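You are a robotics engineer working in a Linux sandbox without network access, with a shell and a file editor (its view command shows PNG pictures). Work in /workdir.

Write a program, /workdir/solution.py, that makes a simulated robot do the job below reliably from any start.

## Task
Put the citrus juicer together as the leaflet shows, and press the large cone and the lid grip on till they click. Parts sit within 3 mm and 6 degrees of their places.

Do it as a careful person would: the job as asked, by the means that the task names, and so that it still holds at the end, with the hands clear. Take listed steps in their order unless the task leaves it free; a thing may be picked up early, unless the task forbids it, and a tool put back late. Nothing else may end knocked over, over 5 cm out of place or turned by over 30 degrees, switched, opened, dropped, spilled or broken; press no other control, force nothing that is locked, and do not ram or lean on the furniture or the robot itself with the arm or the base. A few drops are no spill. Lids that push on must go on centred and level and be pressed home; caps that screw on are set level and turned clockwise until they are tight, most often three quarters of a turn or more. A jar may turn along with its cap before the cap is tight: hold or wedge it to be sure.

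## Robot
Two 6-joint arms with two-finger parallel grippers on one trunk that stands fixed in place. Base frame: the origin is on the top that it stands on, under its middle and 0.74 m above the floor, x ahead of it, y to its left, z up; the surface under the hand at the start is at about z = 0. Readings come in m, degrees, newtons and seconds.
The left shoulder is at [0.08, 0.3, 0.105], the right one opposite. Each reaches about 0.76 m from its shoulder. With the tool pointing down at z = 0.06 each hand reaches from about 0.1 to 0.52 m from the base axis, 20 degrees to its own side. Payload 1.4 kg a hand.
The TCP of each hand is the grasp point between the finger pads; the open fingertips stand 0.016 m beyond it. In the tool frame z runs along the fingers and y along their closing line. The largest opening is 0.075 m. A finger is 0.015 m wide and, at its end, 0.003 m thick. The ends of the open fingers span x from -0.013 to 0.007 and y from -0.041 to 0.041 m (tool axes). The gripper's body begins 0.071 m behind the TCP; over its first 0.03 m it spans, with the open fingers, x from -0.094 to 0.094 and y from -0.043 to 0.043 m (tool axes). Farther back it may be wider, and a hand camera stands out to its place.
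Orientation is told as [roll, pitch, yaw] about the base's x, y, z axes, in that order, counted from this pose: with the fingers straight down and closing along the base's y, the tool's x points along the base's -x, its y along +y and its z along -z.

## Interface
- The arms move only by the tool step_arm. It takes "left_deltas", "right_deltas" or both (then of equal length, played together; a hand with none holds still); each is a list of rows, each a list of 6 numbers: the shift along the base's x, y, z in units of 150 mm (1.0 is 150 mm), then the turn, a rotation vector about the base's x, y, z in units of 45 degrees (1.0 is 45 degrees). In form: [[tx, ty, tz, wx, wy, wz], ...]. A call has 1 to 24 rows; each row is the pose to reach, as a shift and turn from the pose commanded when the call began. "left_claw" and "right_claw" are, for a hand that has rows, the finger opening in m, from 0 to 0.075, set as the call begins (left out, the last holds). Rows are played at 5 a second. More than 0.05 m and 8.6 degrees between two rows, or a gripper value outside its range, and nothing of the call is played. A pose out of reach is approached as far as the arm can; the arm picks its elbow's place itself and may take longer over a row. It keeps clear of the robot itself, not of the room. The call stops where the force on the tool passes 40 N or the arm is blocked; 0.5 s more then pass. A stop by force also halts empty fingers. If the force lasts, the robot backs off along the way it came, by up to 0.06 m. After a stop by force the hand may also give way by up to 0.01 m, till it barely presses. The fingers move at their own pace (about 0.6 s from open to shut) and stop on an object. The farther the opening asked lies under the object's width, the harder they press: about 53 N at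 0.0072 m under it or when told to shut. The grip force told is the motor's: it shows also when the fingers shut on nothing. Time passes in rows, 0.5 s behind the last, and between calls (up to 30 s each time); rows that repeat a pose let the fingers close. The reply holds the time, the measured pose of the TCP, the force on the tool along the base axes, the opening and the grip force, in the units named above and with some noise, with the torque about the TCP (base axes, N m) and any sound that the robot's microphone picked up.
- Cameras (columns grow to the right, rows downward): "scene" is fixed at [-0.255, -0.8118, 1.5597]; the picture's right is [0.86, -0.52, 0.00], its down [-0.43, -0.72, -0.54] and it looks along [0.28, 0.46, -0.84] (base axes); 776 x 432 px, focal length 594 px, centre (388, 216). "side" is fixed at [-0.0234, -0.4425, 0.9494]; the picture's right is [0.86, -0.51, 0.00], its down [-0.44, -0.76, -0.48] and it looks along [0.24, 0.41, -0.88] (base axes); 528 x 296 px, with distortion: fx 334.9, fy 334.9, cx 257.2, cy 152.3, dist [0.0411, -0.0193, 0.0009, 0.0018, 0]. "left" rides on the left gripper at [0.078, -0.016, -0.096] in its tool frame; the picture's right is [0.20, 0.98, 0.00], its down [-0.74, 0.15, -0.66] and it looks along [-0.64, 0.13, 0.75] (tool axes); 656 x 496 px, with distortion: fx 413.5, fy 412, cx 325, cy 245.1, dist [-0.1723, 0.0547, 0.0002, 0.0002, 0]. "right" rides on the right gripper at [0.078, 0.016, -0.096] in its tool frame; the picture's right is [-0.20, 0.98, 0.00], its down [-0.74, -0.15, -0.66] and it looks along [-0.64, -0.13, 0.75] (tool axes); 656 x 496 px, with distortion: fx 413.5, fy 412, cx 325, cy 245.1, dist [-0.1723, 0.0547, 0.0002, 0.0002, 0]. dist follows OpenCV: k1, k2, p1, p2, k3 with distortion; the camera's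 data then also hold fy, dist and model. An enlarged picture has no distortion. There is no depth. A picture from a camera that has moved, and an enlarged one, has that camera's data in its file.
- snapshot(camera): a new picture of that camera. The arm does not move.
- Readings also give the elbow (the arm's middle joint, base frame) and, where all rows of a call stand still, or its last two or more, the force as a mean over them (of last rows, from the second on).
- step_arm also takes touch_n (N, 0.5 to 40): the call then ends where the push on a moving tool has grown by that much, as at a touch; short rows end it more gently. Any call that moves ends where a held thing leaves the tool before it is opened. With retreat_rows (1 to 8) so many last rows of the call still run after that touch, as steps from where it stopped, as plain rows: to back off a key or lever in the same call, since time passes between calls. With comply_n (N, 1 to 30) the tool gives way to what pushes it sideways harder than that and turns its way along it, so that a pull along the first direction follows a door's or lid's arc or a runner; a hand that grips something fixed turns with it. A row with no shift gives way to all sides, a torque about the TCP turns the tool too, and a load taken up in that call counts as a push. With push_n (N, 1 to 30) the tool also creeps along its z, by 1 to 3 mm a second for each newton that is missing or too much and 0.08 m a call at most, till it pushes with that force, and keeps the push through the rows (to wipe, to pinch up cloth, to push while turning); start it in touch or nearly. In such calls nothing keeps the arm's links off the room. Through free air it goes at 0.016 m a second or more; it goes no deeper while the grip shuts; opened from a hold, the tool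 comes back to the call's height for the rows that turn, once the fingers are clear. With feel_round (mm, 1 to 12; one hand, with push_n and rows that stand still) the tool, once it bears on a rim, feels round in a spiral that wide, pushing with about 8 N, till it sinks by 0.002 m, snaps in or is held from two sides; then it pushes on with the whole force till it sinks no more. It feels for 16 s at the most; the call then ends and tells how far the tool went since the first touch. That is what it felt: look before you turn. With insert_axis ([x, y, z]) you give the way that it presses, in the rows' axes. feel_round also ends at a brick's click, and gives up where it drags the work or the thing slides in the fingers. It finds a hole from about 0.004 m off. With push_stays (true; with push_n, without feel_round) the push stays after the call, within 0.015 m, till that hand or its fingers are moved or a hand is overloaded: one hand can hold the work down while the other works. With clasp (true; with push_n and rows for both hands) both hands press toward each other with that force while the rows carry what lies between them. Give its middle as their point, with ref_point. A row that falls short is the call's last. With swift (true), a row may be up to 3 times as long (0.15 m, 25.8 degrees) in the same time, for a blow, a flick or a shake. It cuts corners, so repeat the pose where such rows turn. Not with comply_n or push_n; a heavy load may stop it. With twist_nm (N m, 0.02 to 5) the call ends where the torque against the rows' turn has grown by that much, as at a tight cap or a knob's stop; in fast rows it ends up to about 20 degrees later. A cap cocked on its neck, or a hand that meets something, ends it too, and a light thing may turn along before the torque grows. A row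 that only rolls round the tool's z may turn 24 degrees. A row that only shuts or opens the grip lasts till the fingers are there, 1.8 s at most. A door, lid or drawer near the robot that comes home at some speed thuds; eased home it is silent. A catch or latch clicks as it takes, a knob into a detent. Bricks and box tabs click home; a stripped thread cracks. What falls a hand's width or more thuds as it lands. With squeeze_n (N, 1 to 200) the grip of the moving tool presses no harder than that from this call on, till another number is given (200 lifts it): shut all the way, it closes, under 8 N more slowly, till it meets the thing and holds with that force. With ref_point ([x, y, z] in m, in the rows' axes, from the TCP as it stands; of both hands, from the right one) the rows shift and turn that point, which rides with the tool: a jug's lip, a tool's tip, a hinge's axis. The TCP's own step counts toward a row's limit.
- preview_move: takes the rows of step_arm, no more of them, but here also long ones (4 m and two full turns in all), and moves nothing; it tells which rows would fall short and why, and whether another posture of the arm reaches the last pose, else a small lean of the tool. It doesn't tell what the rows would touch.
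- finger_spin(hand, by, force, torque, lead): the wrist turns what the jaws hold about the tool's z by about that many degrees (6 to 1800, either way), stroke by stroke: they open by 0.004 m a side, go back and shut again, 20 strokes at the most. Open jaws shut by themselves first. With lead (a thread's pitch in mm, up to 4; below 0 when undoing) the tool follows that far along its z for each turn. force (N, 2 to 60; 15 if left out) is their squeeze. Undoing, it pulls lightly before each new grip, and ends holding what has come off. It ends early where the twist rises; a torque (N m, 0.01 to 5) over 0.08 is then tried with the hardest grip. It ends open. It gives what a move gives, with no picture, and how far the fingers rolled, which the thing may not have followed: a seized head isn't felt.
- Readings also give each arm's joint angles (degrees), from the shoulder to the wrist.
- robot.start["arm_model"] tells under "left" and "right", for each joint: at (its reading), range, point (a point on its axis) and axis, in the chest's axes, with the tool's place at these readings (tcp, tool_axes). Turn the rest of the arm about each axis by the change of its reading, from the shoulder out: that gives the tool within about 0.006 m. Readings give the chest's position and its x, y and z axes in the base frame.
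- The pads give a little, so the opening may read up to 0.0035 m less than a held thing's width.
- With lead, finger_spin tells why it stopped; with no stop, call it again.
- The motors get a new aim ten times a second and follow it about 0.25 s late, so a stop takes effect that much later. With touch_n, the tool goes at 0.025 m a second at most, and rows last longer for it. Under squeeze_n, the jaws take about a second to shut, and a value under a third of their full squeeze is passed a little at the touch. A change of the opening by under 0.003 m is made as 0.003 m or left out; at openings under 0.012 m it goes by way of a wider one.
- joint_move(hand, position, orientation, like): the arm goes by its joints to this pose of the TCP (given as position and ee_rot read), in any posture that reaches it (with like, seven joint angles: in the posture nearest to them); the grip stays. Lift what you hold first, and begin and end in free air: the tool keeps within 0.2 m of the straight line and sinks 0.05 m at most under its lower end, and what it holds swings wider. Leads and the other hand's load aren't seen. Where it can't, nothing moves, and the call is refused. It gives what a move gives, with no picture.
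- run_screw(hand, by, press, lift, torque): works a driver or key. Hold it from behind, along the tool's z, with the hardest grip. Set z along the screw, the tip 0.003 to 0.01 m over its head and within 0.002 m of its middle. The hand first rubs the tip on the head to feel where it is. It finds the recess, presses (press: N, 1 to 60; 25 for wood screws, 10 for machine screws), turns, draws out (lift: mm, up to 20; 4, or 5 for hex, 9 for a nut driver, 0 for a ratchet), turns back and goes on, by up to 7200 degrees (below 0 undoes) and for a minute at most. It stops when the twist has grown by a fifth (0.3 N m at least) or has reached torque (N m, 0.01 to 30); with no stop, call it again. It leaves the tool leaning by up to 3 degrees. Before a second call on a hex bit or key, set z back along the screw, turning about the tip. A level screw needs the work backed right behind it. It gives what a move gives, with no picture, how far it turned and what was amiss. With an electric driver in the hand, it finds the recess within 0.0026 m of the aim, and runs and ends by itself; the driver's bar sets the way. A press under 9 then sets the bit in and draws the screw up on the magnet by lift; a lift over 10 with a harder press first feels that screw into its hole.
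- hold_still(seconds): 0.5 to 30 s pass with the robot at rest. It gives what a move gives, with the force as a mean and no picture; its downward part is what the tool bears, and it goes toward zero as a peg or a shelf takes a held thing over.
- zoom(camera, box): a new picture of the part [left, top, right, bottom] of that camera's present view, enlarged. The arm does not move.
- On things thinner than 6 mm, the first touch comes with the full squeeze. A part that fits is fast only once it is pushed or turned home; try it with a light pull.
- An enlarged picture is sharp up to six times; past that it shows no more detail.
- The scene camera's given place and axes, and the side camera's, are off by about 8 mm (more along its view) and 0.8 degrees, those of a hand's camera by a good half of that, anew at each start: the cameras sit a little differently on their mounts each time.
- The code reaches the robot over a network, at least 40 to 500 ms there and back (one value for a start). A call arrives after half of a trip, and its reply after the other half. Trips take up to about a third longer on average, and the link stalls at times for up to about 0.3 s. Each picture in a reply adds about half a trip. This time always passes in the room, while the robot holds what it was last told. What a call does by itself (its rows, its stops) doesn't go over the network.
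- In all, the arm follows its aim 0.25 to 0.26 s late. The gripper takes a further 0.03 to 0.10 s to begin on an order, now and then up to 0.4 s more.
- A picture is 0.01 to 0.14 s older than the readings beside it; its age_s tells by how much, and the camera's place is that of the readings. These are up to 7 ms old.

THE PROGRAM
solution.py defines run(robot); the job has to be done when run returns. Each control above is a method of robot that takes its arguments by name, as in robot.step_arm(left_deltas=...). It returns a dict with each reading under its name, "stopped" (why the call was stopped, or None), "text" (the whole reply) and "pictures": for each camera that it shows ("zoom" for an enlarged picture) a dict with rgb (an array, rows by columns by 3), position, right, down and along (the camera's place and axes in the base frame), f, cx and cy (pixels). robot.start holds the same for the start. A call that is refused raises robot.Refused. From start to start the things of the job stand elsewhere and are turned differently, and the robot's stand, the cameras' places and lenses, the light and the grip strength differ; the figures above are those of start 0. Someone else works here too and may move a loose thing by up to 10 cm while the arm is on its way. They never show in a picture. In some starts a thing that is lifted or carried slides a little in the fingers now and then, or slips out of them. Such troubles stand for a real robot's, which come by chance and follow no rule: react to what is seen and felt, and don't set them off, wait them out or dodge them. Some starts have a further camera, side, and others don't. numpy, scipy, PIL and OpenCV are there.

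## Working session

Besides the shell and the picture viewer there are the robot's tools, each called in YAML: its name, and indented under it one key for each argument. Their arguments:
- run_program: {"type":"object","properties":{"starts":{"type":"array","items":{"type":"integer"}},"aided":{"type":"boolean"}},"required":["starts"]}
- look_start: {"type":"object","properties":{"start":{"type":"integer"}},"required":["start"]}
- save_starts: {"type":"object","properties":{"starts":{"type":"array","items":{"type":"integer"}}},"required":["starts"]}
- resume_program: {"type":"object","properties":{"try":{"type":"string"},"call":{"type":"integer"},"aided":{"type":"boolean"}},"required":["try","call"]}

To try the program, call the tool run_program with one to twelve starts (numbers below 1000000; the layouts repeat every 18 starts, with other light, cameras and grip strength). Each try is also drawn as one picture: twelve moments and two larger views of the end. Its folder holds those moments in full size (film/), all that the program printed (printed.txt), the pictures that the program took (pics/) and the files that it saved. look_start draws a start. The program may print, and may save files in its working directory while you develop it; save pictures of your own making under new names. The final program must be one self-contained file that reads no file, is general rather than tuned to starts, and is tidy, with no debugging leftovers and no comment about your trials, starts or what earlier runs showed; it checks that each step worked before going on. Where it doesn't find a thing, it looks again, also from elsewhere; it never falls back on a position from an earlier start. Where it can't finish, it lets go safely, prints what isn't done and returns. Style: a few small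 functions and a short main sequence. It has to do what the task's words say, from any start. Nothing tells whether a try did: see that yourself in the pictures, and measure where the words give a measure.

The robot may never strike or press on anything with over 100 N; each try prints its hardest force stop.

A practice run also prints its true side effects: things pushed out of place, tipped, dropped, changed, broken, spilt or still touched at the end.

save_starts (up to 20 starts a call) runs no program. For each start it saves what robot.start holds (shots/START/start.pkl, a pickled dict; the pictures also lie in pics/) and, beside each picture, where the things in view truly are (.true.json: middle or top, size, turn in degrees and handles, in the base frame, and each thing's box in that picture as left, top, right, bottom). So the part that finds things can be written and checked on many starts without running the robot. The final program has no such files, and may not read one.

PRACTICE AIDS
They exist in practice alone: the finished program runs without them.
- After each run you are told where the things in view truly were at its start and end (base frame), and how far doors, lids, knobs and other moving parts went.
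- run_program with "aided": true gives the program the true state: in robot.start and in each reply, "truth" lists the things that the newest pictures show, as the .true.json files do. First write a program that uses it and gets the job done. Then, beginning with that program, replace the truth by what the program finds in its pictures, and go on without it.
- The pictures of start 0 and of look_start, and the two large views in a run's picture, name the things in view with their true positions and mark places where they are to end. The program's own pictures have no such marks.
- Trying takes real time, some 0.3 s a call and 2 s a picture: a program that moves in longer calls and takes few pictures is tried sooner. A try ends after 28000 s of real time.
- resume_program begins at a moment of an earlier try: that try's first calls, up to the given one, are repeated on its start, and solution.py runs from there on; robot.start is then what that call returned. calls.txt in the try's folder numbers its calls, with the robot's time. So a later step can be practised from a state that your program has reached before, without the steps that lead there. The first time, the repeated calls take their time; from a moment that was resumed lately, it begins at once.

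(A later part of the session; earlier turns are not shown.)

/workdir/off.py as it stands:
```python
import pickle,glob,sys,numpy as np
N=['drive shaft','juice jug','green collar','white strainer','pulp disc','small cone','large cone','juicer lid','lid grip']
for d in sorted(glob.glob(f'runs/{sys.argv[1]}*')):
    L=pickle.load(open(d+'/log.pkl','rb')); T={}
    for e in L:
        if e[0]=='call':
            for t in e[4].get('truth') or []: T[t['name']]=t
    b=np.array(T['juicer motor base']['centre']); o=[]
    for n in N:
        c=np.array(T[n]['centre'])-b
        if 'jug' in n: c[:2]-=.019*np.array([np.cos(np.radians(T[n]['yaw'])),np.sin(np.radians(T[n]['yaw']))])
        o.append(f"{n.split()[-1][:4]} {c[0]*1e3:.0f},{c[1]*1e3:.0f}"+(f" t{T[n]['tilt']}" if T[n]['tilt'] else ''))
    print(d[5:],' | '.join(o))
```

run_program:
  starts: [216,217,218,219,220,221,222,223,224,225,226,227]
  aided: true

```text
start 216: the program ran to its end; ended at 1073 s after 567 calls; force stops 0; side effects: none; picture: runs/036_start216/film.png
truly, at the start (base frame, m): juicer motor base middle [0.399, -0.002, 0.038], turned -80.0 degrees; drive shaft middle [0.255, 0.159, 0.062], turned -85.0 degrees; juice jug middle [0.249, 0.348, 0.051], turned -111.0 degrees; green collar middle [0.325, 0.186, 0.015], turned 65.0 degrees; white strainer middle [0.297, -0.355, 0.028], turned -90.0 degrees; pulp disc middle [0.468, 0.221, 0.017], turned 10.0 degrees; small cone middle [0.202, -0.181, 0.03], turned 148.0 degrees; juicer lid middle [0.445, -0.21, 0.045], turned -90.0 degrees; large cone middle [0.418, 0.401, 0.037], turned -66.0 degrees; lid grip middle [0.445, -0.342, 0.019], turned -15.0 degrees; blue drying board middle [0.365, 0.288, 0.017],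 turned -85.0 degrees; blue drying board middle [0.375, -0.28, 0.004], turned -90.0 degrees; red napkin middle [0.308, -0.572, 0.021], its own corners [[0.313, -0.552, 0.001], [0.404, -0.596, 0.002], [0.371, -0.49, 0.001], [0.207, -0.534, 0.001]], 33% lying open; juicer leaflet middle [0.669, -0.011, 0.133], turned -90.0 degrees
truly, at the end (base frame, m): juicer motor base middle [0.399, -0.002, 0.038], turned -80.0 degrees; drive shaft middle [0.399, -0.002, 0.109], turned -75.0 degrees; juice jug middle [0.381, 0.001, 0.098], turned 169.0 degrees; green collar middle [0.4, -0.003, 0.109], turned 36.0 degrees; white strainer middle [0.4, -0.003, 0.14], turned -32.0 degrees; pulp disc middle [0.4, -0.002, 0.132], turned -20.0 degrees; juicer lid middle [0.4, -0.002, 0.19], turned -59.0 degrees; large cone middle [0.4, -0.002, 0.172], turned -125.0 degrees; lid grip middle [0.4, -0.002, 0.225], turned 29.0 degrees; blue drying board middle [0.375, -0.28, 0.004], turned -90.0 degrees; blue drying board middle [0.365, 0.288, 0.017], turned -85.0 degrees; red napkin middle [0.308, -0.572, 0.021], its own corners [[0.313, -0.552, 0.001], [0.404, -0.596, 0.002], [0.371, -0.49, 0.001], [0.207, -0.534, 0.001]], 33% lying open
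calls 567 t 1073.2 cpu 209

start 217: the program ran to its end; ended at 1340 s after 529 calls; force stops 0; side effects: none; picture: runs/036_start217/film.png
truly, at the start (base frame, m): juicer motor base middle [0.395, 0.005, 0.038], turned -96.0 degrees; drive shaft middle [0.254, 0.17, 0.062], turned -89.0 degrees; juice jug middle [0.247, 0.408, 0.051], turned -62.0 degrees; green collar middle [0.336, 0.231, 0.015], turned 12.0 degrees; white strainer middle [0.293, -0.342, 0.028], turned -90.0 degrees; pulp disc middle [0.439, 0.161, 0.017], turned 177.0 degrees; small cone middle [0.216, -0.173, 0.031], turned -147.0 degrees; juicer lid middle [0.44, -0.196, 0.045], turned -90.0 degrees; large cone middle [0.415, 0.349, 0.037], turned -130.0 degrees; lid grip middle [0.528, -0.453, 0.016], turned 1.0 degrees; blue drying board middle [0.372, 0.292, 0.017], turned -89.0 degrees; blue drying board middle [0.371, -0.266, 0.004], turned -90.0 degrees; red napkin middle [0.308, -0.572, 0.021], its own corners [[0.313, -0.552, 0.001], [0.404, -0.596, 0.002], [0.371, -0.49, 0.001], [0.207, -0.534, 0.001]], 33% lying open; juicer leaflet middle [0.665, -0.033, 0.133], turned -93.0 degrees
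truly, at the end (base frame, m): juicer motor base middle [0.395, 0.005, 0.038], turned -96.0 degrees; drive shaft middle [0.394, 0.005, 0.109], turned -96.0 degrees; juice jug middle [0.377, 0.002, 0.098], turned -168.0 degrees; green collar middle [0.395, 0.005, 0.109], turned -16.0 degrees; white strainer middle [0.395, 0.005, 0.14], turned -32.0 degrees; pulp disc middle [0.394, 0.005, 0.132], turned 136.0 degrees; small cone middle [0.394, 0.005, 0.163], turned -95.0 degrees; juicer lid middle [0.394, 0.005, 0.19], turned -63.0 degrees; large cone middle [0.394, 0.005, 0.172], turned 167.0 degrees; lid grip middle [0.394, 0.005, 0.225], turned 56.0 degrees; blue drying board middle [0.372, 0.292, 0.017], turned -89.0 degrees; blue drying board middle [0.371, -0.266, 0.004], turned -90.0 degrees; red napkin middle [0.308, -0.572, 0.021], its own corners [[0.313, -0.552, 0.001], [0.404, -0.596, 0.002], [0.371, -0.49, 0.001], [0.207, -0.534, 0.001]], 33% lying open
calls 529 t 1340.1 cpu 271

start 218: the program ran to its end; ended at 1306 s after 527 calls; force stops 0; side effects: none; picture: runs/036_start218/film.png
truly, at the start (base frame, m): juicer motor base middle [0.341, 0.015, 0.038], turned -10.0 degrees; drive shaft middle [0.247, 0.176, 0.062], turned -91.0 degrees; juice jug middle [0.239, 0.431, 0.051], turned -145.0 degrees; green collar middle [0.331, 0.25, 0.015], turned -131.0 degrees; white strainer middle [0.297, -0.355, 0.028], turned -90.0 degrees; pulp disc middle [0.462, 0.183, 0.017], turned 7.0 degrees; small cone middle [0.101, -0.123, 0.023], turned 151.0 degrees; juicer lid middle [0.445, -0.21, 0.045], turned -90.0 degrees; large cone middle [0.434, 0.392, 0.037], turned 112.0 degrees; lid grip middle [0.486, -0.334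, 0.019], turned -73.0 degrees; blue drying board middle [0.369, 0.294, 0.017], turned -91.0 degrees; blue drying board middle [0.375, -0.28, 0.004], turned -90.0 degrees; red napkin middle [0.308, -0.572, 0.021], its own corners [[0.313, -0.552, 0.001], [0.404, -0.596, 0.002], [0.371, -0.49, 0.001], [0.207, -0.534, 0.001]], 33% lying open; juicer leaflet middle [0.672, 0.073, 0.133], turned -91.0 degrees
truly, at the end (base frame, m): juicer motor base middle [0.341, 0.015, 0.038], turned -10.0 degrees; drive shaft middle [0.341, 0.015, 0.109], turned -70.0 degrees; juice jug middle [0.325, 0.026, 0.098], turned 145.0 degrees; green collar middle [0.341, 0.015, 0.109], turned -159.0 degrees; white strainer middle [0.34, 0.015, 0.14], turned -29.0 degrees; pulp disc middle [0.34, 0.016, 0.132], turned -26.0 degrees; small cone middle [0.34, 0.015, 0.163], turned -130.0 degrees; juicer lid middle [0.341, 0.015, 0.19], turned -60.0 degrees; large cone middle [0.34, 0.015, 0.172], turned 53.0 degrees; lid grip middle [0.341, 0.015, 0.225], turned -28.0 degrees; blue drying board middle [0.375, -0.28, 0.004], turned -90.0 degrees; blue drying board middle [0.369, 0.293, 0.017], turned -91.0 degrees; red napkin middle [0.308, -0.572, 0.021], its own corners [[0.313, -0.552, 0.001], [0.404, -0.596, 0.002], [0.371, -0.49, 0.001], [0.207, -0.534, 0.001]], 33% lying open
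calls 527 t 1305.4 cpu 239

start 219: the program ran to its end; ended at 1120 s after 563 calls; force stops 0; side effects: none; picture: runs/036_start219/film.png
truly, at the start (base frame, m): juicer motor base middle [0.332, -0.038, 0.038], turned -100.0 degrees; drive shaft middle [0.18, 0.141, 0.062], turned -94.0 degrees; juice jug middle [0.24, 0.361, 0.051], turned -16.0 degrees; green collar middle [0.275, 0.19, 0.015], turned -138.0 degrees; white strainer middle [0.228, -0.41, 0.028], turned -91.0 degrees; pulp disc middle [0.384, 0.167, 0.017], turned 83.0 degrees; small cone middle [0.15, -0.197, 0.031], turned -19.0 degrees; juicer lid middle [0.379, -0.268, 0.045], turned -91.0 degrees; large cone middle [0.495, 0.325, 0.034], turned 78.0 degrees; lid grip middle [0.437, -0.414, 0.019], turned 98.0 degrees; blue drying board middle [0.308, 0.252, 0.017], turned -94.0 degrees; blue drying board middle [0.307, -0.336, 0.004], turned -91.0 degrees; juicer leaflet middle [0.612, -0.014, 0.133], turned -89.0 degrees; red napkin middle [0.258, -0.622, 0.021], its own corners [[0.263, -0.602, 0.001], [0.354, -0.646, 0.002], [0.321, -0.54, 0.001], [0.157, -0.584, 0.001]], 33% lying open
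truly, at the end (base frame, m): juicer motor base middle [0.332, -0.038, 0.038], turned -100.0 degrees; drive shaft middle [0.331, -0.038, 0.109], turned -100.0 degrees; juice jug middle [0.323, -0.055, 0.098], turned -117.0 degrees; green collar middle [0.332, -0.037, 0.109], turned -162.0 degrees; white strainer middle [0.331, -0.037, 0.14], turned -29.0 degrees; pulp disc middle [0.331, -0.037, 0.132], turned 48.0 degrees; small cone middle [0.332, -0.038, 0.163], turned 81.0 degrees; juicer lid middle [0.332, -0.037, 0.19], turned -59.0 degrees; large cone middle [0.332, -0.038, 0.172], turned 15.0 degrees; lid grip middle [0.332, -0.037, 0.225], turned 160.0 degrees; blue drying board middle [0.307, -0.336, 0.004], turned -91.0 degrees; blue drying board middle [0.308, 0.252, 0.017], turned -94.0 degrees; red napkin middle [0.258, -0.622, 0.021], its own corners [[0.263, -0.602, 0.001], [0.354, -0.646, 0.002], [0.321, -0.54, 0.001], [0.157, -0.584, 0.001]], 33% lying open
calls 563 t 1119.5 cpu 211

start 220: the program ran to its end; ended at 1172 s after 608 calls; force stops 0; side effects: none; picture: runs/036_start220/film.png
truly, at the start (base frame, m): juicer motor base middle [0.364, -0.011, 0.038], turned -85.0 degrees; drive shaft middle [0.233, 0.163, 0.062], turned -93.0 degrees; juice jug middle [0.269, 0.397, 0.051], turned -24.0 degrees; green collar middle [0.316, 0.2, 0.015], turned 11.0 degrees; white strainer middle [0.297, -0.355, 0.028], turned -90.0 degrees; pulp disc middle [0.445, 0.182, 0.017], turned -93.0 degrees; small cone middle [0.192, -0.147, 0.028], turned -143.0 degrees; juicer lid middle [0.445, -0.21, 0.045], turned -90.0 degrees; large cone middle [0.504, 0.304, 0.037], turned 8.0 degrees; lid grip middle [0.554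, -0.381, 0.015], turned 113.0 degrees; blue drying board middle [0.36, 0.277, 0.017], turned -93.0 degrees; blue drying board middle [0.375, -0.28, 0.004], turned -90.0 degrees; red napkin middle [0.308, -0.572, 0.021], its own corners [[0.313, -0.552, 0.001], [0.404, -0.596, 0.002], [0.371, -0.49, 0.001], [0.207, -0.534, 0.001]], 33% lying open; juicer leaflet middle [0.653, -0.013, 0.133], turned -90.0 degrees
truly, at the end (base frame, m): juicer motor base middle [0.364, -0.011, 0.038], turned -85.0 degrees; drive shaft middle [0.365, -0.012, 0.109], turned -142.0 degrees; juice jug middle [0.357, -0.029, 0.098], turned -115.0 degrees; green collar middle [0.365, -0.011, 0.109], turned -22.0 degrees; white strainer middle [0.366, -0.011, 0.14], turned -48.0 degrees; pulp disc middle [0.366, -0.011, 0.132], turned -123.0 degrees; small cone middle [0.366, -0.012, 0.163], turned -142.0 degrees; juicer lid middle [0.365, -0.012, 0.19], turned -62.0 degrees; large cone middle [0.366, -0.012, 0.172], turned -33.0 degrees; lid grip middle [0.365, -0.012, 0.225], turned 155.0 degrees; blue drying board middle [0.36, 0.277, 0.017], turned -93.0 degrees; blue drying board middle [0.375, -0.28, 0.004], turned -90.0 degrees; red napkin middle [0.308, -0.572, 0.021], its own corners [[0.313, -0.552, 0.001], [0.404, -0.596, 0.002], [0.371, -0.49, 0.001], [0.207, -0.534, 0.001]], 33% lying open
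calls 608 t 1171.5 cpu 212

start 221: the program ran to its end; ended at 1274 s after 595 calls; force stops 0; side effects: none; picture: runs/036_start221/film.png
truly, at the start (base frame, m): juicer motor base middle [0.409, 0.009, 0.038], turned 179.0 degrees; drive shaft middle [0.255, 0.16, 0.062], turned -90.0 degrees; juice jug middle [0.249, 0.368, 0.051], turned 121.0 degrees; green collar middle [0.345, 0.137, 0.015], turned 111.0 degrees; white strainer middle [0.287, -0.338, 0.028], turned -89.0 degrees; pulp disc middle [0.465, 0.19, 0.017], turned -90.0 degrees; small cone middle [0.148, -0.134, 0.023], turned 88.0 degrees; juicer lid middle [0.432, -0.19, 0.045], turned -89.0 degrees; large cone middle [0.558, 0.294, 0.034], turned 105.0 degrees; lid grip middle [0.448, -0.466, 0.011], turned 165.0 degrees; blue drying board middle [0.375, 0.28, 0.017], turned -90.0 degrees; blue drying board middle [0.364, -0.261, 0.004], turned -89.0 degrees; red napkin middle [0.308, -0.572, 0.021], its own corners [[0.313, -0.552, 0.001], [0.404, -0.596, 0.002], [0.371, -0.49, 0.001], [0.207, -0.534, 0.001]], 33% lying open; juicer leaflet middle [0.669, 0.004, 0.133], turned -88.0 degrees
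truly, at the end (base frame, m): juicer motor base middle [0.409, 0.009, 0.038], turned 179.0 degrees; drive shaft middle [0.409, 0.008, 0.109], turned -65.0 degrees; juice jug middle [0.422, 0.022, 0.098], turned 45.0 degrees; green collar middle [0.409, 0.009, 0.109], turned 124.0 degrees; white strainer middle [0.409, 0.008, 0.14], turned -30.0 degrees; pulp disc middle [0.409, 0.009, 0.132], turned -127.0 degrees; small cone middle [0.409, 0.009, 0.163], turned 115.0 degrees; juicer lid middle [0.408, 0.008, 0.19], turned -62.0 degrees; large cone middle [0.409, 0.009, 0.172], turned 68.0 degrees; lid grip middle [0.408, 0.008, 0.225], turned 73.0 degrees; blue drying board middle [0.364, -0.261, 0.004], turned -89.0 degrees; blue drying board middle [0.375, 0.28, 0.017], turned -90.0 degrees; red napkin middle [0.308, -0.572, 0.021], its own corners [[0.313, -0.552, 0.001], [0.404, -0.596, 0.002], [0.371, -0.49, 0.001], [0.207, -0.534, 0.001]], 33% lying open
calls 595 t 1274.3 cpu 469

start 222: the program ran to its end; ended at 1163 s after 586 calls; force stops 0; side effects: none; picture: runs/036_start222/film.png
truly, at the start (base frame, m): juicer motor base middle [0.411, 0.145, 0.038], turned -90.0 degrees; drive shaft middle [0.245, 0.286, 0.062], turned -91.0 degrees; juice jug middle [0.222, 0.498, 0.051], turned 36.0 degrees; green collar middle [0.315, 0.337, 0.015], turned -104.0 degrees; white strainer middle [0.282, -0.211, 0.028], turned -89.0 degrees; pulp disc middle [0.456, 0.313, 0.017], turned -91.0 degrees; small cone middle [0.209, -0.035, 0.031], turned -146.0 degrees; juicer lid middle [0.428, -0.064, 0.045], turned -89.0 degrees; large cone middle [0.507, 0.451, 0.037], turned 133.0 degrees; lid grip middle [0.412, -0.213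, 0.019], turned 48.0 degrees; blue drying board middle [0.367, 0.404, 0.017], turned -91.0 degrees; blue drying board middle [0.359, -0.135, 0.004], turned -89.0 degrees; red napkin middle [0.308, -0.472, 0.021], its own corners [[0.313, -0.452, 0.001], [0.404, -0.496, 0.002], [0.371, -0.39, 0.001], [0.207, -0.434, 0.001]], 33% lying open; juicer leaflet middle [0.655, 0.132, 0.133], turned -92.0 degrees
truly, at the end (base frame, m): juicer motor base middle [0.411, 0.145, 0.038], turned -90.0 degrees; drive shaft middle [0.411, 0.144, 0.109], turned -34.0 degrees; juice jug middle [0.424, 0.13, 0.098], turned -49.0 degrees; green collar middle [0.411, 0.144, 0.109], turned -145.0 degrees; white strainer middle [0.41, 0.144, 0.14], turned -51.0 degrees; pulp disc middle [0.409, 0.144, 0.132], turned -122.0 degrees; small cone middle [0.41, 0.144, 0.163], turned -96.0 degrees; juicer lid middle [0.41, 0.144, 0.19], turned -64.0 degrees; large cone middle [0.41, 0.144, 0.172], turned 95.0 degrees; lid grip middle [0.41, 0.144, 0.225], turned 79.0 degrees; red napkin middle [0.308, -0.472, 0.021], its own corners [[0.313, -0.452, 0.001], [0.404, -0.496, 0.002], [0.371, -0.39, 0.001], [0.207, -0.434, 0.001]], 33% lying open; blue drying board middle [0.367, 0.404, 0.017], turned -91.0 degrees; blue drying board middle [0.359, -0.135, 0.004], turned -89.0 degrees
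something keeps the fingers from the shaft; trying again
something keeps the fingers from the lid grip; trying again
calls 586 t 1162.8 cpu 205

start 223: the program ran to its end; ended at 1199 s after 570 calls; force stops 0; side effects: none; picture: runs/036_start223/film.png
truly, at the start (base frame, m): juicer motor base middle [0.372, 0.056, 0.038], turned -86.0 degrees; drive shaft middle [0.255, 0.21, 0.062], turned -90.0 degrees; juice jug middle [0.273, 0.431, 0.051], turned -133.0 degrees; green collar middle [0.343, 0.225, 0.015], turned 83.0 degrees; white strainer middle [0.264, -0.276, 0.028], turned 176.0 degrees; pulp disc middle [0.465, 0.24, 0.017], turned -90.0 degrees; small cone middle [0.226, -0.075, 0.031], turned -170.0 degrees; juicer lid middle [0.445, -0.16, 0.045], turned -90.0 degrees; large cone middle [0.515, 0.375, 0.037], turned -94.0 degrees; lid grip middle [0.511, -0.392, 0.019], turned 169.0 degrees; blue drying board middle [0.375, 0.33, 0.017], turned -90.0 degrees; blue drying board middle [0.375, -0.23, 0.004], turned -90.0 degrees; red napkin middle [0.308, -0.522, 0.021], its own corners [[0.313, -0.502, 0.001], [0.404, -0.546, 0.002], [0.371, -0.44, 0.001], [0.207, -0.484, 0.001]], 33% lying open; juicer leaflet middle [0.658, 0.053, 0.133], turned -92.0 degrees
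truly, at the end (base frame, m): juicer motor base middle [0.372, 0.056, 0.038], turned -86.0 degrees; drive shaft middle [0.372, 0.057, 0.109], turned -91.0 degrees; juice jug middle [0.354, 0.064, 0.098], turned 155.0 degrees; green collar middle [0.372, 0.056, 0.109], turned 62.0 degrees; white strainer middle [0.372, 0.056, 0.14], turned -120.0 degrees; pulp disc middle [0.373, 0.057, 0.132], turned -118.0 degrees; small cone middle [0.372, 0.057, 0.163], turned -152.0 degrees; juicer lid middle [0.372, 0.056, 0.19], turned -55.0 degrees; large cone middle [0.372, 0.057, 0.172], turned -142.0 degrees; lid grip middle [0.372, 0.056, 0.225], turned -128.0 degrees; red napkin middle [0.308, -0.522, 0.021], its own corners [[0.313, -0.502, 0.001], [0.404, -0.546, 0.002], [0.371, -0.44, 0.001], [0.207, -0.484, 0.001]], 33% lying open; blue drying board middle [0.375, 0.33, 0.017], turned -90.0 degrees; blue drying board middle [0.375, -0.23, 0.004], turned -90.0 degrees
the strainer has been moved; trying again
calls 570 t 1199.0 cpu 219

start 224: the program ran to its end; ended at 1179 s after 575 calls; force stops 0; side effects: none; picture: runs/036_start224/film.png
truly, at the start (base frame, m): juicer motor base middle [0.36, -0.098, 0.038], turned -89.0 degrees; drive shaft middle [0.255, 0.06, 0.062], turned -90.0 degrees; juice jug middle [0.245, 0.301, 0.051], turned 146.0 degrees; green collar middle [0.348, 0.135, 0.015], turned 131.0 degrees; white strainer middle [0.265, -0.452, 0.028], turned -95.0 degrees; pulp disc middle [0.465, 0.09, 0.017], turned -90.0 degrees; small cone middle [0.139, 0.02, 0.023], turned -163.0 degrees; juicer lid middle [0.425, -0.32, 0.045], turned -95.0 degrees; large cone middle [0.532, 0.273, 0.037], turned 41.0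 degrees; lid grip middle [0.387, -0.508, 0.019], turned -62.0 degrees; blue drying board middle [0.375, 0.18, 0.017], turned -90.0 degrees; blue drying board middle [0.349, -0.384, 0.004], turned -95.0 degrees; juicer leaflet middle [0.663, -0.079, 0.133], turned -90.0 degrees; red napkin middle [0.308, -0.672, 0.021], its own corners [[0.313, -0.652, 0.001], [0.404, -0.696, 0.002], [0.371, -0.59, 0.001], [0.207, -0.634, 0.001]], 33% lying open
truly, at the end (base frame, m): juicer motor base middle [0.36, -0.098, 0.038], turned -89.0 degrees; drive shaft middle [0.361, -0.098, 0.109], turned -91.0 degrees; juice jug middle [0.372, -0.083, 0.098], turned 55.0 degrees; green collar middle [0.361, -0.098, 0.109], turned 101.0 degrees; white strainer middle [0.361, -0.098, 0.14], turned -38.0 degrees; pulp disc middle [0.361, -0.097, 0.132], turned -125.0 degrees; small cone middle [0.362, -0.098, 0.163], turned 149.0 degrees; juicer lid middle [0.361, -0.098, 0.19], turned -69.0 degrees; large cone middle [0.362, -0.098, 0.172], turned -17.0 degrees; lid grip middle [0.361, -0.098, 0.225], turned -5.0 degrees; blue drying board middle [0.349, -0.384, 0.004], turned -95.0 degrees; blue drying board middle [0.375, 0.18, 0.017], turned -90.0 degrees; red napkin middle [0.308, -0.672, 0.021], its own corners [[0.313, -0.652, 0.001], [0.404, -0.696, 0.002], [0.371, -0.59, 0.001], [0.207, -0.634, 0.001]], 33% lying open
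calls 575 t 1179.3 cpu 203

start 225: the program ran to its end; ended at 1225 s after 552 calls; force stops 0; side effects: none; picture: runs/036_start225/film.png
truly, at the start (base frame, m): juicer motor base middle [0.444, 0.066, 0.038], turned -84.0 degrees; drive shaft middle [0.24, 0.216, 0.062], turned -86.0 degrees; juice jug middle [0.286, 0.427, 0.051], turned -6.0 degrees; green collar middle [0.344, 0.215, 0.015], turned 68.0 degrees; white strainer middle [0.297, -0.305, 0.028], turned -90.0 degrees; pulp disc middle [0.447, 0.259, 0.017], turned -86.0 degrees; small cone middle [0.126, -0.093, 0.023], turned -147.0 degrees; juicer lid middle [0.445, -0.16, 0.045], turned -90.0 degrees; large cone middle [0.473, 0.377, 0.037], turned 81.0 degrees; lid grip middle [0.562, -0.282, 0.015], turned -105.0 degrees; blue drying board middle [0.352, 0.343, 0.017], turned -86.0 degrees; blue drying board middle [0.375, -0.23, 0.004], turned -90.0 degrees; red napkin middle [0.308, -0.522, 0.021], its own corners [[0.313, -0.502, 0.001], [0.404, -0.546, 0.002], [0.371, -0.44, 0.001], [0.207, -0.484, 0.001]], 33% lying open; juicer leaflet middle [0.676, 0.092, 0.133], turned -91.0 degrees
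truly, at the end (base frame, m): juicer motor base middle [0.444, 0.066, 0.038], turned -84.0 degrees; drive shaft middle [0.444, 0.066, 0.109], turned -90.0 degrees; juice jug middle [0.452, 0.049, 0.098], turned -66.0 degrees; green collar middle [0.445, 0.066, 0.109], turned 49.0 degrees; white strainer middle [0.445, 0.066, 0.14], turned -40.0 degrees; pulp disc middle [0.445, 0.066, 0.132], turned -114.0 degrees; small cone middle [0.445, 0.066, 0.163], turned -90.0 degrees; juicer lid middle [0.445, 0.066, 0.19], turned -75.0 degrees; large cone middle [0.445, 0.066, 0.172], turned 31.0 degrees; lid grip middle [0.445, 0.066, 0.225], turned -150.0 degrees; blue drying board middle [0.352, 0.343, 0.017], turned -86.0 degrees; red napkin middle [0.308, -0.522, 0.021], its own corners [[0.313, -0.502, 0.001], [0.404, -0.546, 0.002], [0.371, -0.44, 0.001], [0.207, -0.484, 0.001]], 33% lying open; blue drying board middle [0.375, -0.23, 0.004], turned -90.0 degrees
calls 552 t 1224.6 cpu 312

start 226: the program ran to its end; ended at 1258 s after 574 calls; force stops 0; side effects: none; picture: runs/036_start226/film.png
truly, at the start (base frame, m): juicer motor base middle [0.459, 0.004, 0.038], turned 93.0 degrees; drive shaft middle [0.235, 0.182, 0.062], turned -92.0 degrees; juice jug middle [0.288, 0.339, 0.051], turned 88.0 degrees; green collar middle [0.336, 0.18, 0.015], turned -47.0 degrees; white strainer middle [0.297, -0.355, 0.028], turned -90.0 degrees; pulp disc middle [0.446, 0.205, 0.017], turned -92.0 degrees; small cone middle [0.141, -0.184, 0.023], turned 90.0 degrees; juicer lid middle [0.445, -0.21, 0.045], turned -90.0 degrees; large cone middle [0.473, 0.4, 0.037], turned 65.0 degrees; lid grip middle [0.49, -0.384, 0.019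], turned -66.0 degrees; blue drying board middle [0.359, 0.298, 0.017], turned -92.0 degrees; blue drying board middle [0.375, -0.28, 0.004], turned -90.0 degrees; red napkin middle [0.308, -0.572, 0.021], its own corners [[0.313, -0.552, 0.001], [0.404, -0.596, 0.002], [0.371, -0.49, 0.001], [0.207, -0.534, 0.001]], 33% lying open; juicer leaflet middle [0.66, 0.022, 0.133], turned -92.0 degrees
truly, at the end (base frame, m): juicer motor base middle [0.459, 0.004, 0.038], turned 93.0 degrees; drive shaft middle [0.458, 0.003, 0.109], turned -90.0 degrees; juice jug middle [0.474, 0.015, 0.098], turned 37.0 degrees; green collar middle [0.458, 0.003, 0.109], turned -49.0 degrees; white strainer middle [0.457, 0.003, 0.14], turned -37.0 degrees; pulp disc middle [0.457, 0.003, 0.132], turned -103.0 degrees; small cone middle [0.457, 0.003, 0.163], turned 147.0 degrees; juicer lid middle [0.458, 0.004, 0.19], turned -66.0 degrees; large cone middle [0.457, 0.003, 0.172], turned 14.0 degrees; lid grip middle [0.458, 0.004, 0.225], turned -17.0 degrees; blue drying board middle [0.375, -0.28, 0.004], turned -90.0 degrees; blue drying board middle [0.359, 0.298, 0.017], turned -92.0 degrees; red napkin middle [0.308, -0.572, 0.021], its own corners [[0.313, -0.552, 0.001], [0.404, -0.596, 0.002], [0.371, -0.49, 0.001], [0.207, -0.534, 0.001]], 33% lying open
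the lid grip is not where it was; trying again
calls 574 t 1257.9 cpu 242

start 227: the program ran to its end; ended at 1222 s after 636 calls; force stops 0; side effects: none; picture: runs/036_start227/film.png
truly, at the start (base frame, m): juicer motor base middle [0.392, 0.1, 0.038], turned 179.0 degrees; drive shaft middle [0.223, 0.268, 0.062], turned -96.0 degrees; juice jug middle [0.232, 0.481, 0.051], turned 132.0 degrees; green collar middle [0.288, 0.272, 0.015], turned -17.0 degrees; white strainer middle [0.297, -0.255, 0.028], turned -90.0 degrees; pulp disc middle [0.386, 0.268, 0.017], turned 86.0 degrees; small cone middle [0.115, -0.04, 0.023], turned 86.0 degrees; juicer lid middle [0.445, -0.11, 0.045], turned -90.0 degrees; large cone middle [0.482, 0.432, 0.037], turned -56.0 degrees; lid grip middle [0.489, -0.304, 0.019], turned 89.0 degrees; blue drying board middle [0.355, 0.375, 0.017], turned -96.0 degrees; blue drying board middle [0.375, -0.18, 0.004], turned -90.0 degrees; red napkin middle [0.308, -0.472, 0.021], its own corners [[0.313, -0.452, 0.001], [0.404, -0.496, 0.002], [0.371, -0.39, 0.001], [0.207, -0.434, 0.001]], 33% lying open; juicer leaflet middle [0.668, 0.095, 0.133], turned -88.0 degrees
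truly, at the end (base frame, m): juicer motor base middle [0.392, 0.1, 0.038], turned 179.0 degrees; drive shaft middle [0.391, 0.101, 0.109], turned -119.0 degrees; juice jug middle [0.402, 0.117, 0.098], turned 57.0 degrees; green collar middle [0.392, 0.101, 0.109], turned -38.0 degrees; white strainer middle [0.391, 0.102, 0.14], turned -45.0 degrees; pulp disc middle [0.391, 0.103, 0.132], turned 78.0 degrees; small cone middle [0.391, 0.102, 0.163], turned 122.0 degrees; juicer lid middle [0.39, 0.101, 0.19], turned -75.0 degrees; large cone middle [0.391, 0.102, 0.172], turned -106.0 degrees; lid grip middle [0.39, 0.101, 0.225], turned 122.0 degrees; red napkin middle [0.308, -0.472, 0.021], its own corners [[0.313, -0.452, 0.001], [0.404, -0.496, 0.002], [0.371, -0.39, 0.001], [0.207, -0.434, 0.001]], 33% lying open; blue drying board middle [0.355, 0.375, 0.017], turned -96.0 degrees; blue drying board middle [0.375, -0.18, 0.004], turned -90.0 degrees
the pulp disc does not go on; trying again
calls 636 t 1221.7 cpu 209
```

```bash
cd /workdir && python off.py 036; python t62.py 036 | sed -n '19,42p'; for r in 030 032 036; do echo $r lineups $(cat runs/${r}_*/out.txt | grep -c '== line_up') twists $(cat runs/${r}_*/out.txt | grep -c '== twist') setbacks $(cat runs/${r}_*/out.txt | grep -c SETBACK); done; python sm.py 036 | cut -c1-260
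```

```text
036_start216 shaf 0,0 t1 | jug 1,-1 | coll 1,-1 | stra 1,-1 | disc 1,0 | cone 1,0 | cone 1,0 | lid 1,0 | grip 1,0
036_start217 shaf -1,0 t1 | jug 1,1 | coll 0,0 | stra 0,0 | disc -1,0 | cone -1,0 | cone -1,0 | lid -1,0 | grip -1,0
036_start218 shaf 0,0 t1 | jug -0,0 | coll 0,0 | stra -1,0 | disc -1,1 | cone -1,0 | cone -1,0 | lid 0,0 | grip 0,0
036_start219 shaf -1,0 | jug -0,-0 | coll 0,1 | stra -1,1 | disc -1,1 | cone 0,0 | cone 0,0 | lid 0,1 | grip 0,1
036_start220 shaf 1,-1 t1 | jug 1,-1 | coll 1,0 | stra 2,0 | disc 2,0 | cone 2,-1 | cone 2,-1 | lid 1,-1 | grip 1,-1
036_start221 shaf 0,-1 | jug -0,-0 | coll 0,0 | stra 0,-1 | disc 0,0 | cone 0,0 | cone 0,0 | lid -1,-1 | grip -1,-1
036_start222 shaf 0,-1 t1 | jug 1,-1 | coll 0,-1 | stra -1,-1 | disc -2,-1 | cone -1,-1 | cone -1,-1 | lid -1,-1 | grip -1,-1
036_start223 shaf 0,1 | jug -1,-0 | coll 0,0 | stra 0,0 | disc 1,1 | cone 0,1 | cone 0,1 | lid 0,0 | grip 0,0
036_start224 shaf 1,0 t1 | jug 1,-1 | coll 1,0 | stra 1,0 | disc 1,1 | cone 2,0 | cone 2,0 | lid 1,0 | grip 1,0
036_start225 shaf 0,0 | jug 0,0 | coll 1,0 | stra 1,0 | disc 1,0 | cone 1,0 | cone 1,0 | lid 1,0 | grip 1,0
036_start226 shaf -1,-1 t2 | jug -0,-0 | coll -1,-1 | stra -2,-1 | disc -2,-1 | cone -2,-1 | cone -2,-1 | lid -1,0 | grip -1,0
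036_start227 shaf -1,1 t1 | jug -0,1 | coll 0,1 | stra -1,2 | disc -1,3 | cone -1,2 | cone -1,2 | lid -2,1 | grip -2,1
lid grip   release  12 [-0.2  0.1  0.3 -0.1 -0.2  0.   0.  -0.2 -0.2]  rms [1.  0.9 0.9 1.4 1.7 1.5 1.5 1.2 1.2]
end [[-0.2  0.1  0.3 -0.1 -0.2  0.   0.  -0.2 -0.2]
 [-0.2 -0.1 -0.1 -0.1  0.4 -0.  -0.  -0.1 -0.1]] [1.  0.9 0.9 1.4 1.7 1.5 1.5 1.2 1.2]
[1.  1.1 1.4 1.4 1.4 1.4 1.4 2.  2.2 2.2 2.2 3.2]
('shaft', 'base') 12 true [0. 0.] est [0. 0.] est-true [0. 0.] [0. 0.]
('shaft', 'shaft') 12 true [-0.2 -0.1] est [-0.  -0.1] est-true [0.2 0. ] [0.5 0.6]
('jug', 'base') 12 true [0. 0.] est [0. 0.] est-true [0. 0.] [0. 0.]
('jug', 'jug') 12 true [ 0.2 -0.6] est [0.1 0.1] est-true [-0.   0.6] [0.5 0.4]
('collar', 'base') 12 true [0. 0.] est [0. 0.] est-true [0. 0.] [0. 0.]
('collar', 'collar') 12 true [ 0.  -0.2] est [ 0.2 -0. ] est-true [0.2 0.2] [0.3 0.4]
('strainer', 'base') 12 true [0. 0.] est [0. 0.] est-true [0. 0.] [0. 0.]
('strainer', 'strainer') 12 true [0.1 0. ] est [ 0.1 -0. ] est-true [-0. -0.] [0.5 0.5]
('pulp disc', 'strainer') 12 true [ 0.  -0.2] est [ 0.1 -0.1] est-true [0.1 0.2] [0.6 0.5]
('pulp disc', 'pulp disc') 12 true [-0.1 -0.2] est [ 0.1 -0.2] est-true [ 0.2 -0. ] [0.5 0.6]
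('small cone', 'strainer') 12 true [ 0.5 -0.3] est [ 0.2 -0.1] est-true [-0.3  0.2] [0.5 0.8]
('small cone', 'small cone') 12 true [ 0.1 -0.2] est [-0.3  0.2] est-true [-0.4  0.3] [0.6 0.8]
('large cone', 'strainer') 12 true [0.  0.1] est [-0.  0.] est-true [-0.  -0.1] [0.9 0.8]
('large cone', 'large cone') 12 true [0.1 0.2] est [0.1 0.2] est-true [ 0. -0.] [0.8 0.8]
('lid', 'strainer') 12 true [-0.1  0.1] est [0.1 0. ] est-true [ 0.1 -0.1] [0.9 0.6]
('lid', 'lid') 12 true [-0.1 -0.2] est [-0.1 -0.1] est-true [-0.  0.] [0.6 0.6]
('lid grip', 'strainer') 12 true [ 0.  -0.1] est [0.2 0.1] est-true [0.2 0.1] [0.7 0.7]
('lid grip', 'lid grip') 12 true [-0.2 -0.2] est [ 0.1 -0. ] est-true [0.3 0.2] [0.8 0.6]
shaft [0.1 0.1 0.2 0.2 0.3 0.3 0.3 0.4 0.4 0.5 0.5 0.7]
jug [0.  0.1 0.2 0.2 0.3 0.4 0.5 0.6 0.7 0.7 0.7 0.8]
030 lineups 107 twists 35 setbacks 15
032 lineups 114 twists 48 setbacks 10
036 lineups 116 twists 41 setbacks 7
036_start216 #567 t1073 | shaft l v 0.6 0.5 | jug l 0.5 v 2.1 1.9 | collar l v 0.7 0.2 | strainer r v 2.9 1.2 | pulp disc l v 1.1 0.8 | small cone l v 2.0 1.6 | large cone l 1.5 v P *snap#426 | lid r v 0.6 1.4 | lid grip r 1.0 v P *snap#551
036_start217 #529 t1340 | shaft l v 0.2 0.4 | jug l 0.1 v 1.7 1.5 | collar l v 0.4 0.3 | strainer r v 2.6 0.6 | pulp disc l v 0.7 0.3 | small cone r v~~~ 1.7 0.9 | large cone l 0.8 v P *snap#386 | lid r v 2.6 0.2 | lid grip r REGRASP lay | lid grip r 0.3 v P *
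036_start218 #527 t1305 | shaft l v 0.1 0.5 | jug l 0.5 v 2.1 2.2 | collar l v 0.4 0.2 | strainer r v 2.7 1.0 | pulp disc l v 1.6 0.6 | small cone l v~~~ 1.2 1.3 | large cone l 1.0 v P *snap#412 | lid r v 2.2 0.4 | lid grip r 0.5 v P *snap#507
036_start219 #563 t1120 | shaft r v 0.6 0.8 | jug l 0.8 v 2.0 1.4 | collar l v 1.0 0.7 | strainer r v 2.3 0.9 | pulp disc l v 2.1 1.1 | small cone r v~~~~ 2.1 1.4 | large cone l 1.5 v P *snap#420 | lid r v 2.3 2.0 | lid grip r 0.9 v P *snap#530
036_start220 #608 t1172 | shaft l v 0.2 0.1 | jug l 0.3 v 1.7 1.0 | collar l v 0.3 0.3 | strainer r v 3.0 1.2 | pulp disc l v 1.2 0.6 | small cone l v~~~~~~~~~~~~ 25.5 v 1.6 1.3 | large cone l 0.8 v P *snap#459 | lid r v 2.2 0.4 | lid grip r 0.4 v P *snap#576
036_start221 #595 t1274 | shaft l v 0.2 0.7 | jug l 0.7 v 2.9 2.0 | collar l v 0.8 0.2 | strainer r v 2.8 1.0 | pulp disc l v 2.1 0.5 | small cone l v 1.9 1.3 | large cone l 1.3 v P *snap#414 | lid r v 2.8 0.7 | lid grip r REGRASP lay | lid grip r REGRASP lay 
036_start222 #586 t1163 | shaft r 
   !#52 something keeps the fingers from the shaft
   | shaft l v 0.1 0.5 | jug l 0.4 v 1.4 0.8 | collar l v 0.4 0.2 | strainer l v 2.4 1.1 | pulp disc l v 1.3 0.5 | small cone l v~ 1.4 1.2 | large cone l 1.4 v P *snap#429 | lid l v 3.2 0.7 | lid grip l 
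   !#516 something keeps the fingers from the lid grip
   | lid grip l 0.2 v P *snap#564
036_start223 #570 t1199 | shaft l v 0.4 0.4 | jug l 0.5 v 1.3 2.2 | collar l v 0.3 0.3 | strainer r 
   !#208 the strainer has been moved
   | strainer r v 2.5 1.1 | pulp disc l v 0.7 0.7 | small cone l v 1.9 1.3 | large cone l 1.3 v P *snap#423 | lid r v 3.6 0.9 | lid grip r 0.7 v P *snap#538
036_start224 #575 t1179 | shaft r v 0.2 0.4 | jug l 0.5 v 25.0 v 23.8 v 1.4 1.5 | collar r v 0.3 0.4 | strainer r v 1.5 1.2 | pulp disc l v 1.1 0.8 | small cone r v 1.6 1.5 | large cone l 1.6 v P *snap#468 | lid r v 1.3 0.6 | lid grip r 0.5 v P *snap#556
036_start225 #552 t1225 | shaft l v 0.4 0.5 | jug l 0.5 v 1.0 0.9 | collar l v 0.2 0.2 | strainer r v 2.6 1.2 | pulp disc l v 1.6 0.8 | small cone l v~ 1.8 1.5 | large cone l 1.3 v P *snap#395 | lid l v 1.1 0.9 | lid grip r REGRASP lay | lid grip l 0.3 v P *sn
036_start226 #574 t1258 | shaft l v 0.3 0.4 | jug l 1.0 v 1.7 2.1 | collar l v 0.8 0.1 | strainer r v 2.2 0.8 | pulp disc l v 2.0 0.5 | small cone l v~~~~~~~~ 1.8 1.2 | large cone l 1.1 v P *snap#428 | lid r v 1.2 0.8 | lid grip r 
   !#502 the lid grip is not where it was
   | lid grip r 0.4 v P *snap#540
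036_start227 #636 t1222 | shaft r v 0.2 0.6 | jug l 0.7 v 1.7 1.8 | collar l v 0.2 0.2 | strainer r v 1.9 1.1 | pulp disc l v 41.9 v 42.3 v 42.7 v 43.0 
   !#332 the pulp disc does not go on
   lay | pulp disc l v 42.4 v 1.4 0.4 | small cone l v~~~~~~~~~ 1.2 0.8 | large cone l 0.4 v P *snap#506 | lid l v 0.5 0.6 | lid grip r 0.7 v P *snap#616
```

```bash
cd /workdir && ls && wc -l solution.py src/*.py && ls runs | tail -30
```

```text
a.txt
at.sh
b.txt
cal.pkl
dev.py
devfoot.py
e1.py
e2.py
e3.py
e4.py
e5.py
e6.py
ed.py
final_035.py
finger.pkl
finger2.pkl
fr.py
fr2.py
gaps.py
hand.py
kin.py
lg.sh
mk.sh
mont.py
mv.py
off.py
off2.py
part.sh
pics
rel.pkl
runs
shapes0.py
shots
show.py
sm.py
solution.py
src
src_old1
src_old10
src_old2
src_old3
src_old4
src_old5
src_old6
src_old7
src_old8
src_old9
st1.py
start0
t1.py
t10.py
t11.py
t12.py
t13.py
t14.py
t15.py
t16.py
t17.py
t18.py
t19.py
t2.py
t20.py
t21.py
t3.py
t30.py
t31.py
t32.py
t32a.txt
t32b.txt
t33.py
t34.py
t35.py
t36.py
t37.py
t38.py
t39.py
t4.py
t40.py
t41.py
t42.py
t43.py
t44.py
t45.py
t46.py
t47.py
t48.py
t49.py
t5.py
t50.py
t51.py
t52.py
t53.py
t54.py
t55.py
t56.py
t57.py
t58.py
t59.py
t6.py
t60.py
t61.py
t62.py
t63.py
t64.py
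t65.py
t66.py
t67.py
t68.py
t69.py
t7.py
t70.py
t71.py
t8.py
t9.py
tints.pkl
tr.py
u.py
unused.py
v
vis.py
x1.py
x2.py
x3.py
x4.py
x5.py
x6.py
x7.py
  1779 solution.py
   239 src/a_geometry.py
    71 src/b_parts.py
   180 src/c_vision.py
   206 src/d_belief.py
   226 src/e_arm.py
   287 src/f_plan.py
   187 src/g_search.py
   297 src/h_job.py
  3472 total
033_start191
033_start2
033_start7
034_start191
034_start2
034_start7
035_start204
035_start205
035_start206
035_start207
035_start208
035_start209
035_start210
035_start211
035_start212
035_start213
035_start214
035_start215
036_start216
036_start217
036_start218
036_start219
036_start220
036_start221
036_start222
036_start223
036_start224
036_start225
036_start226
036_start227
```

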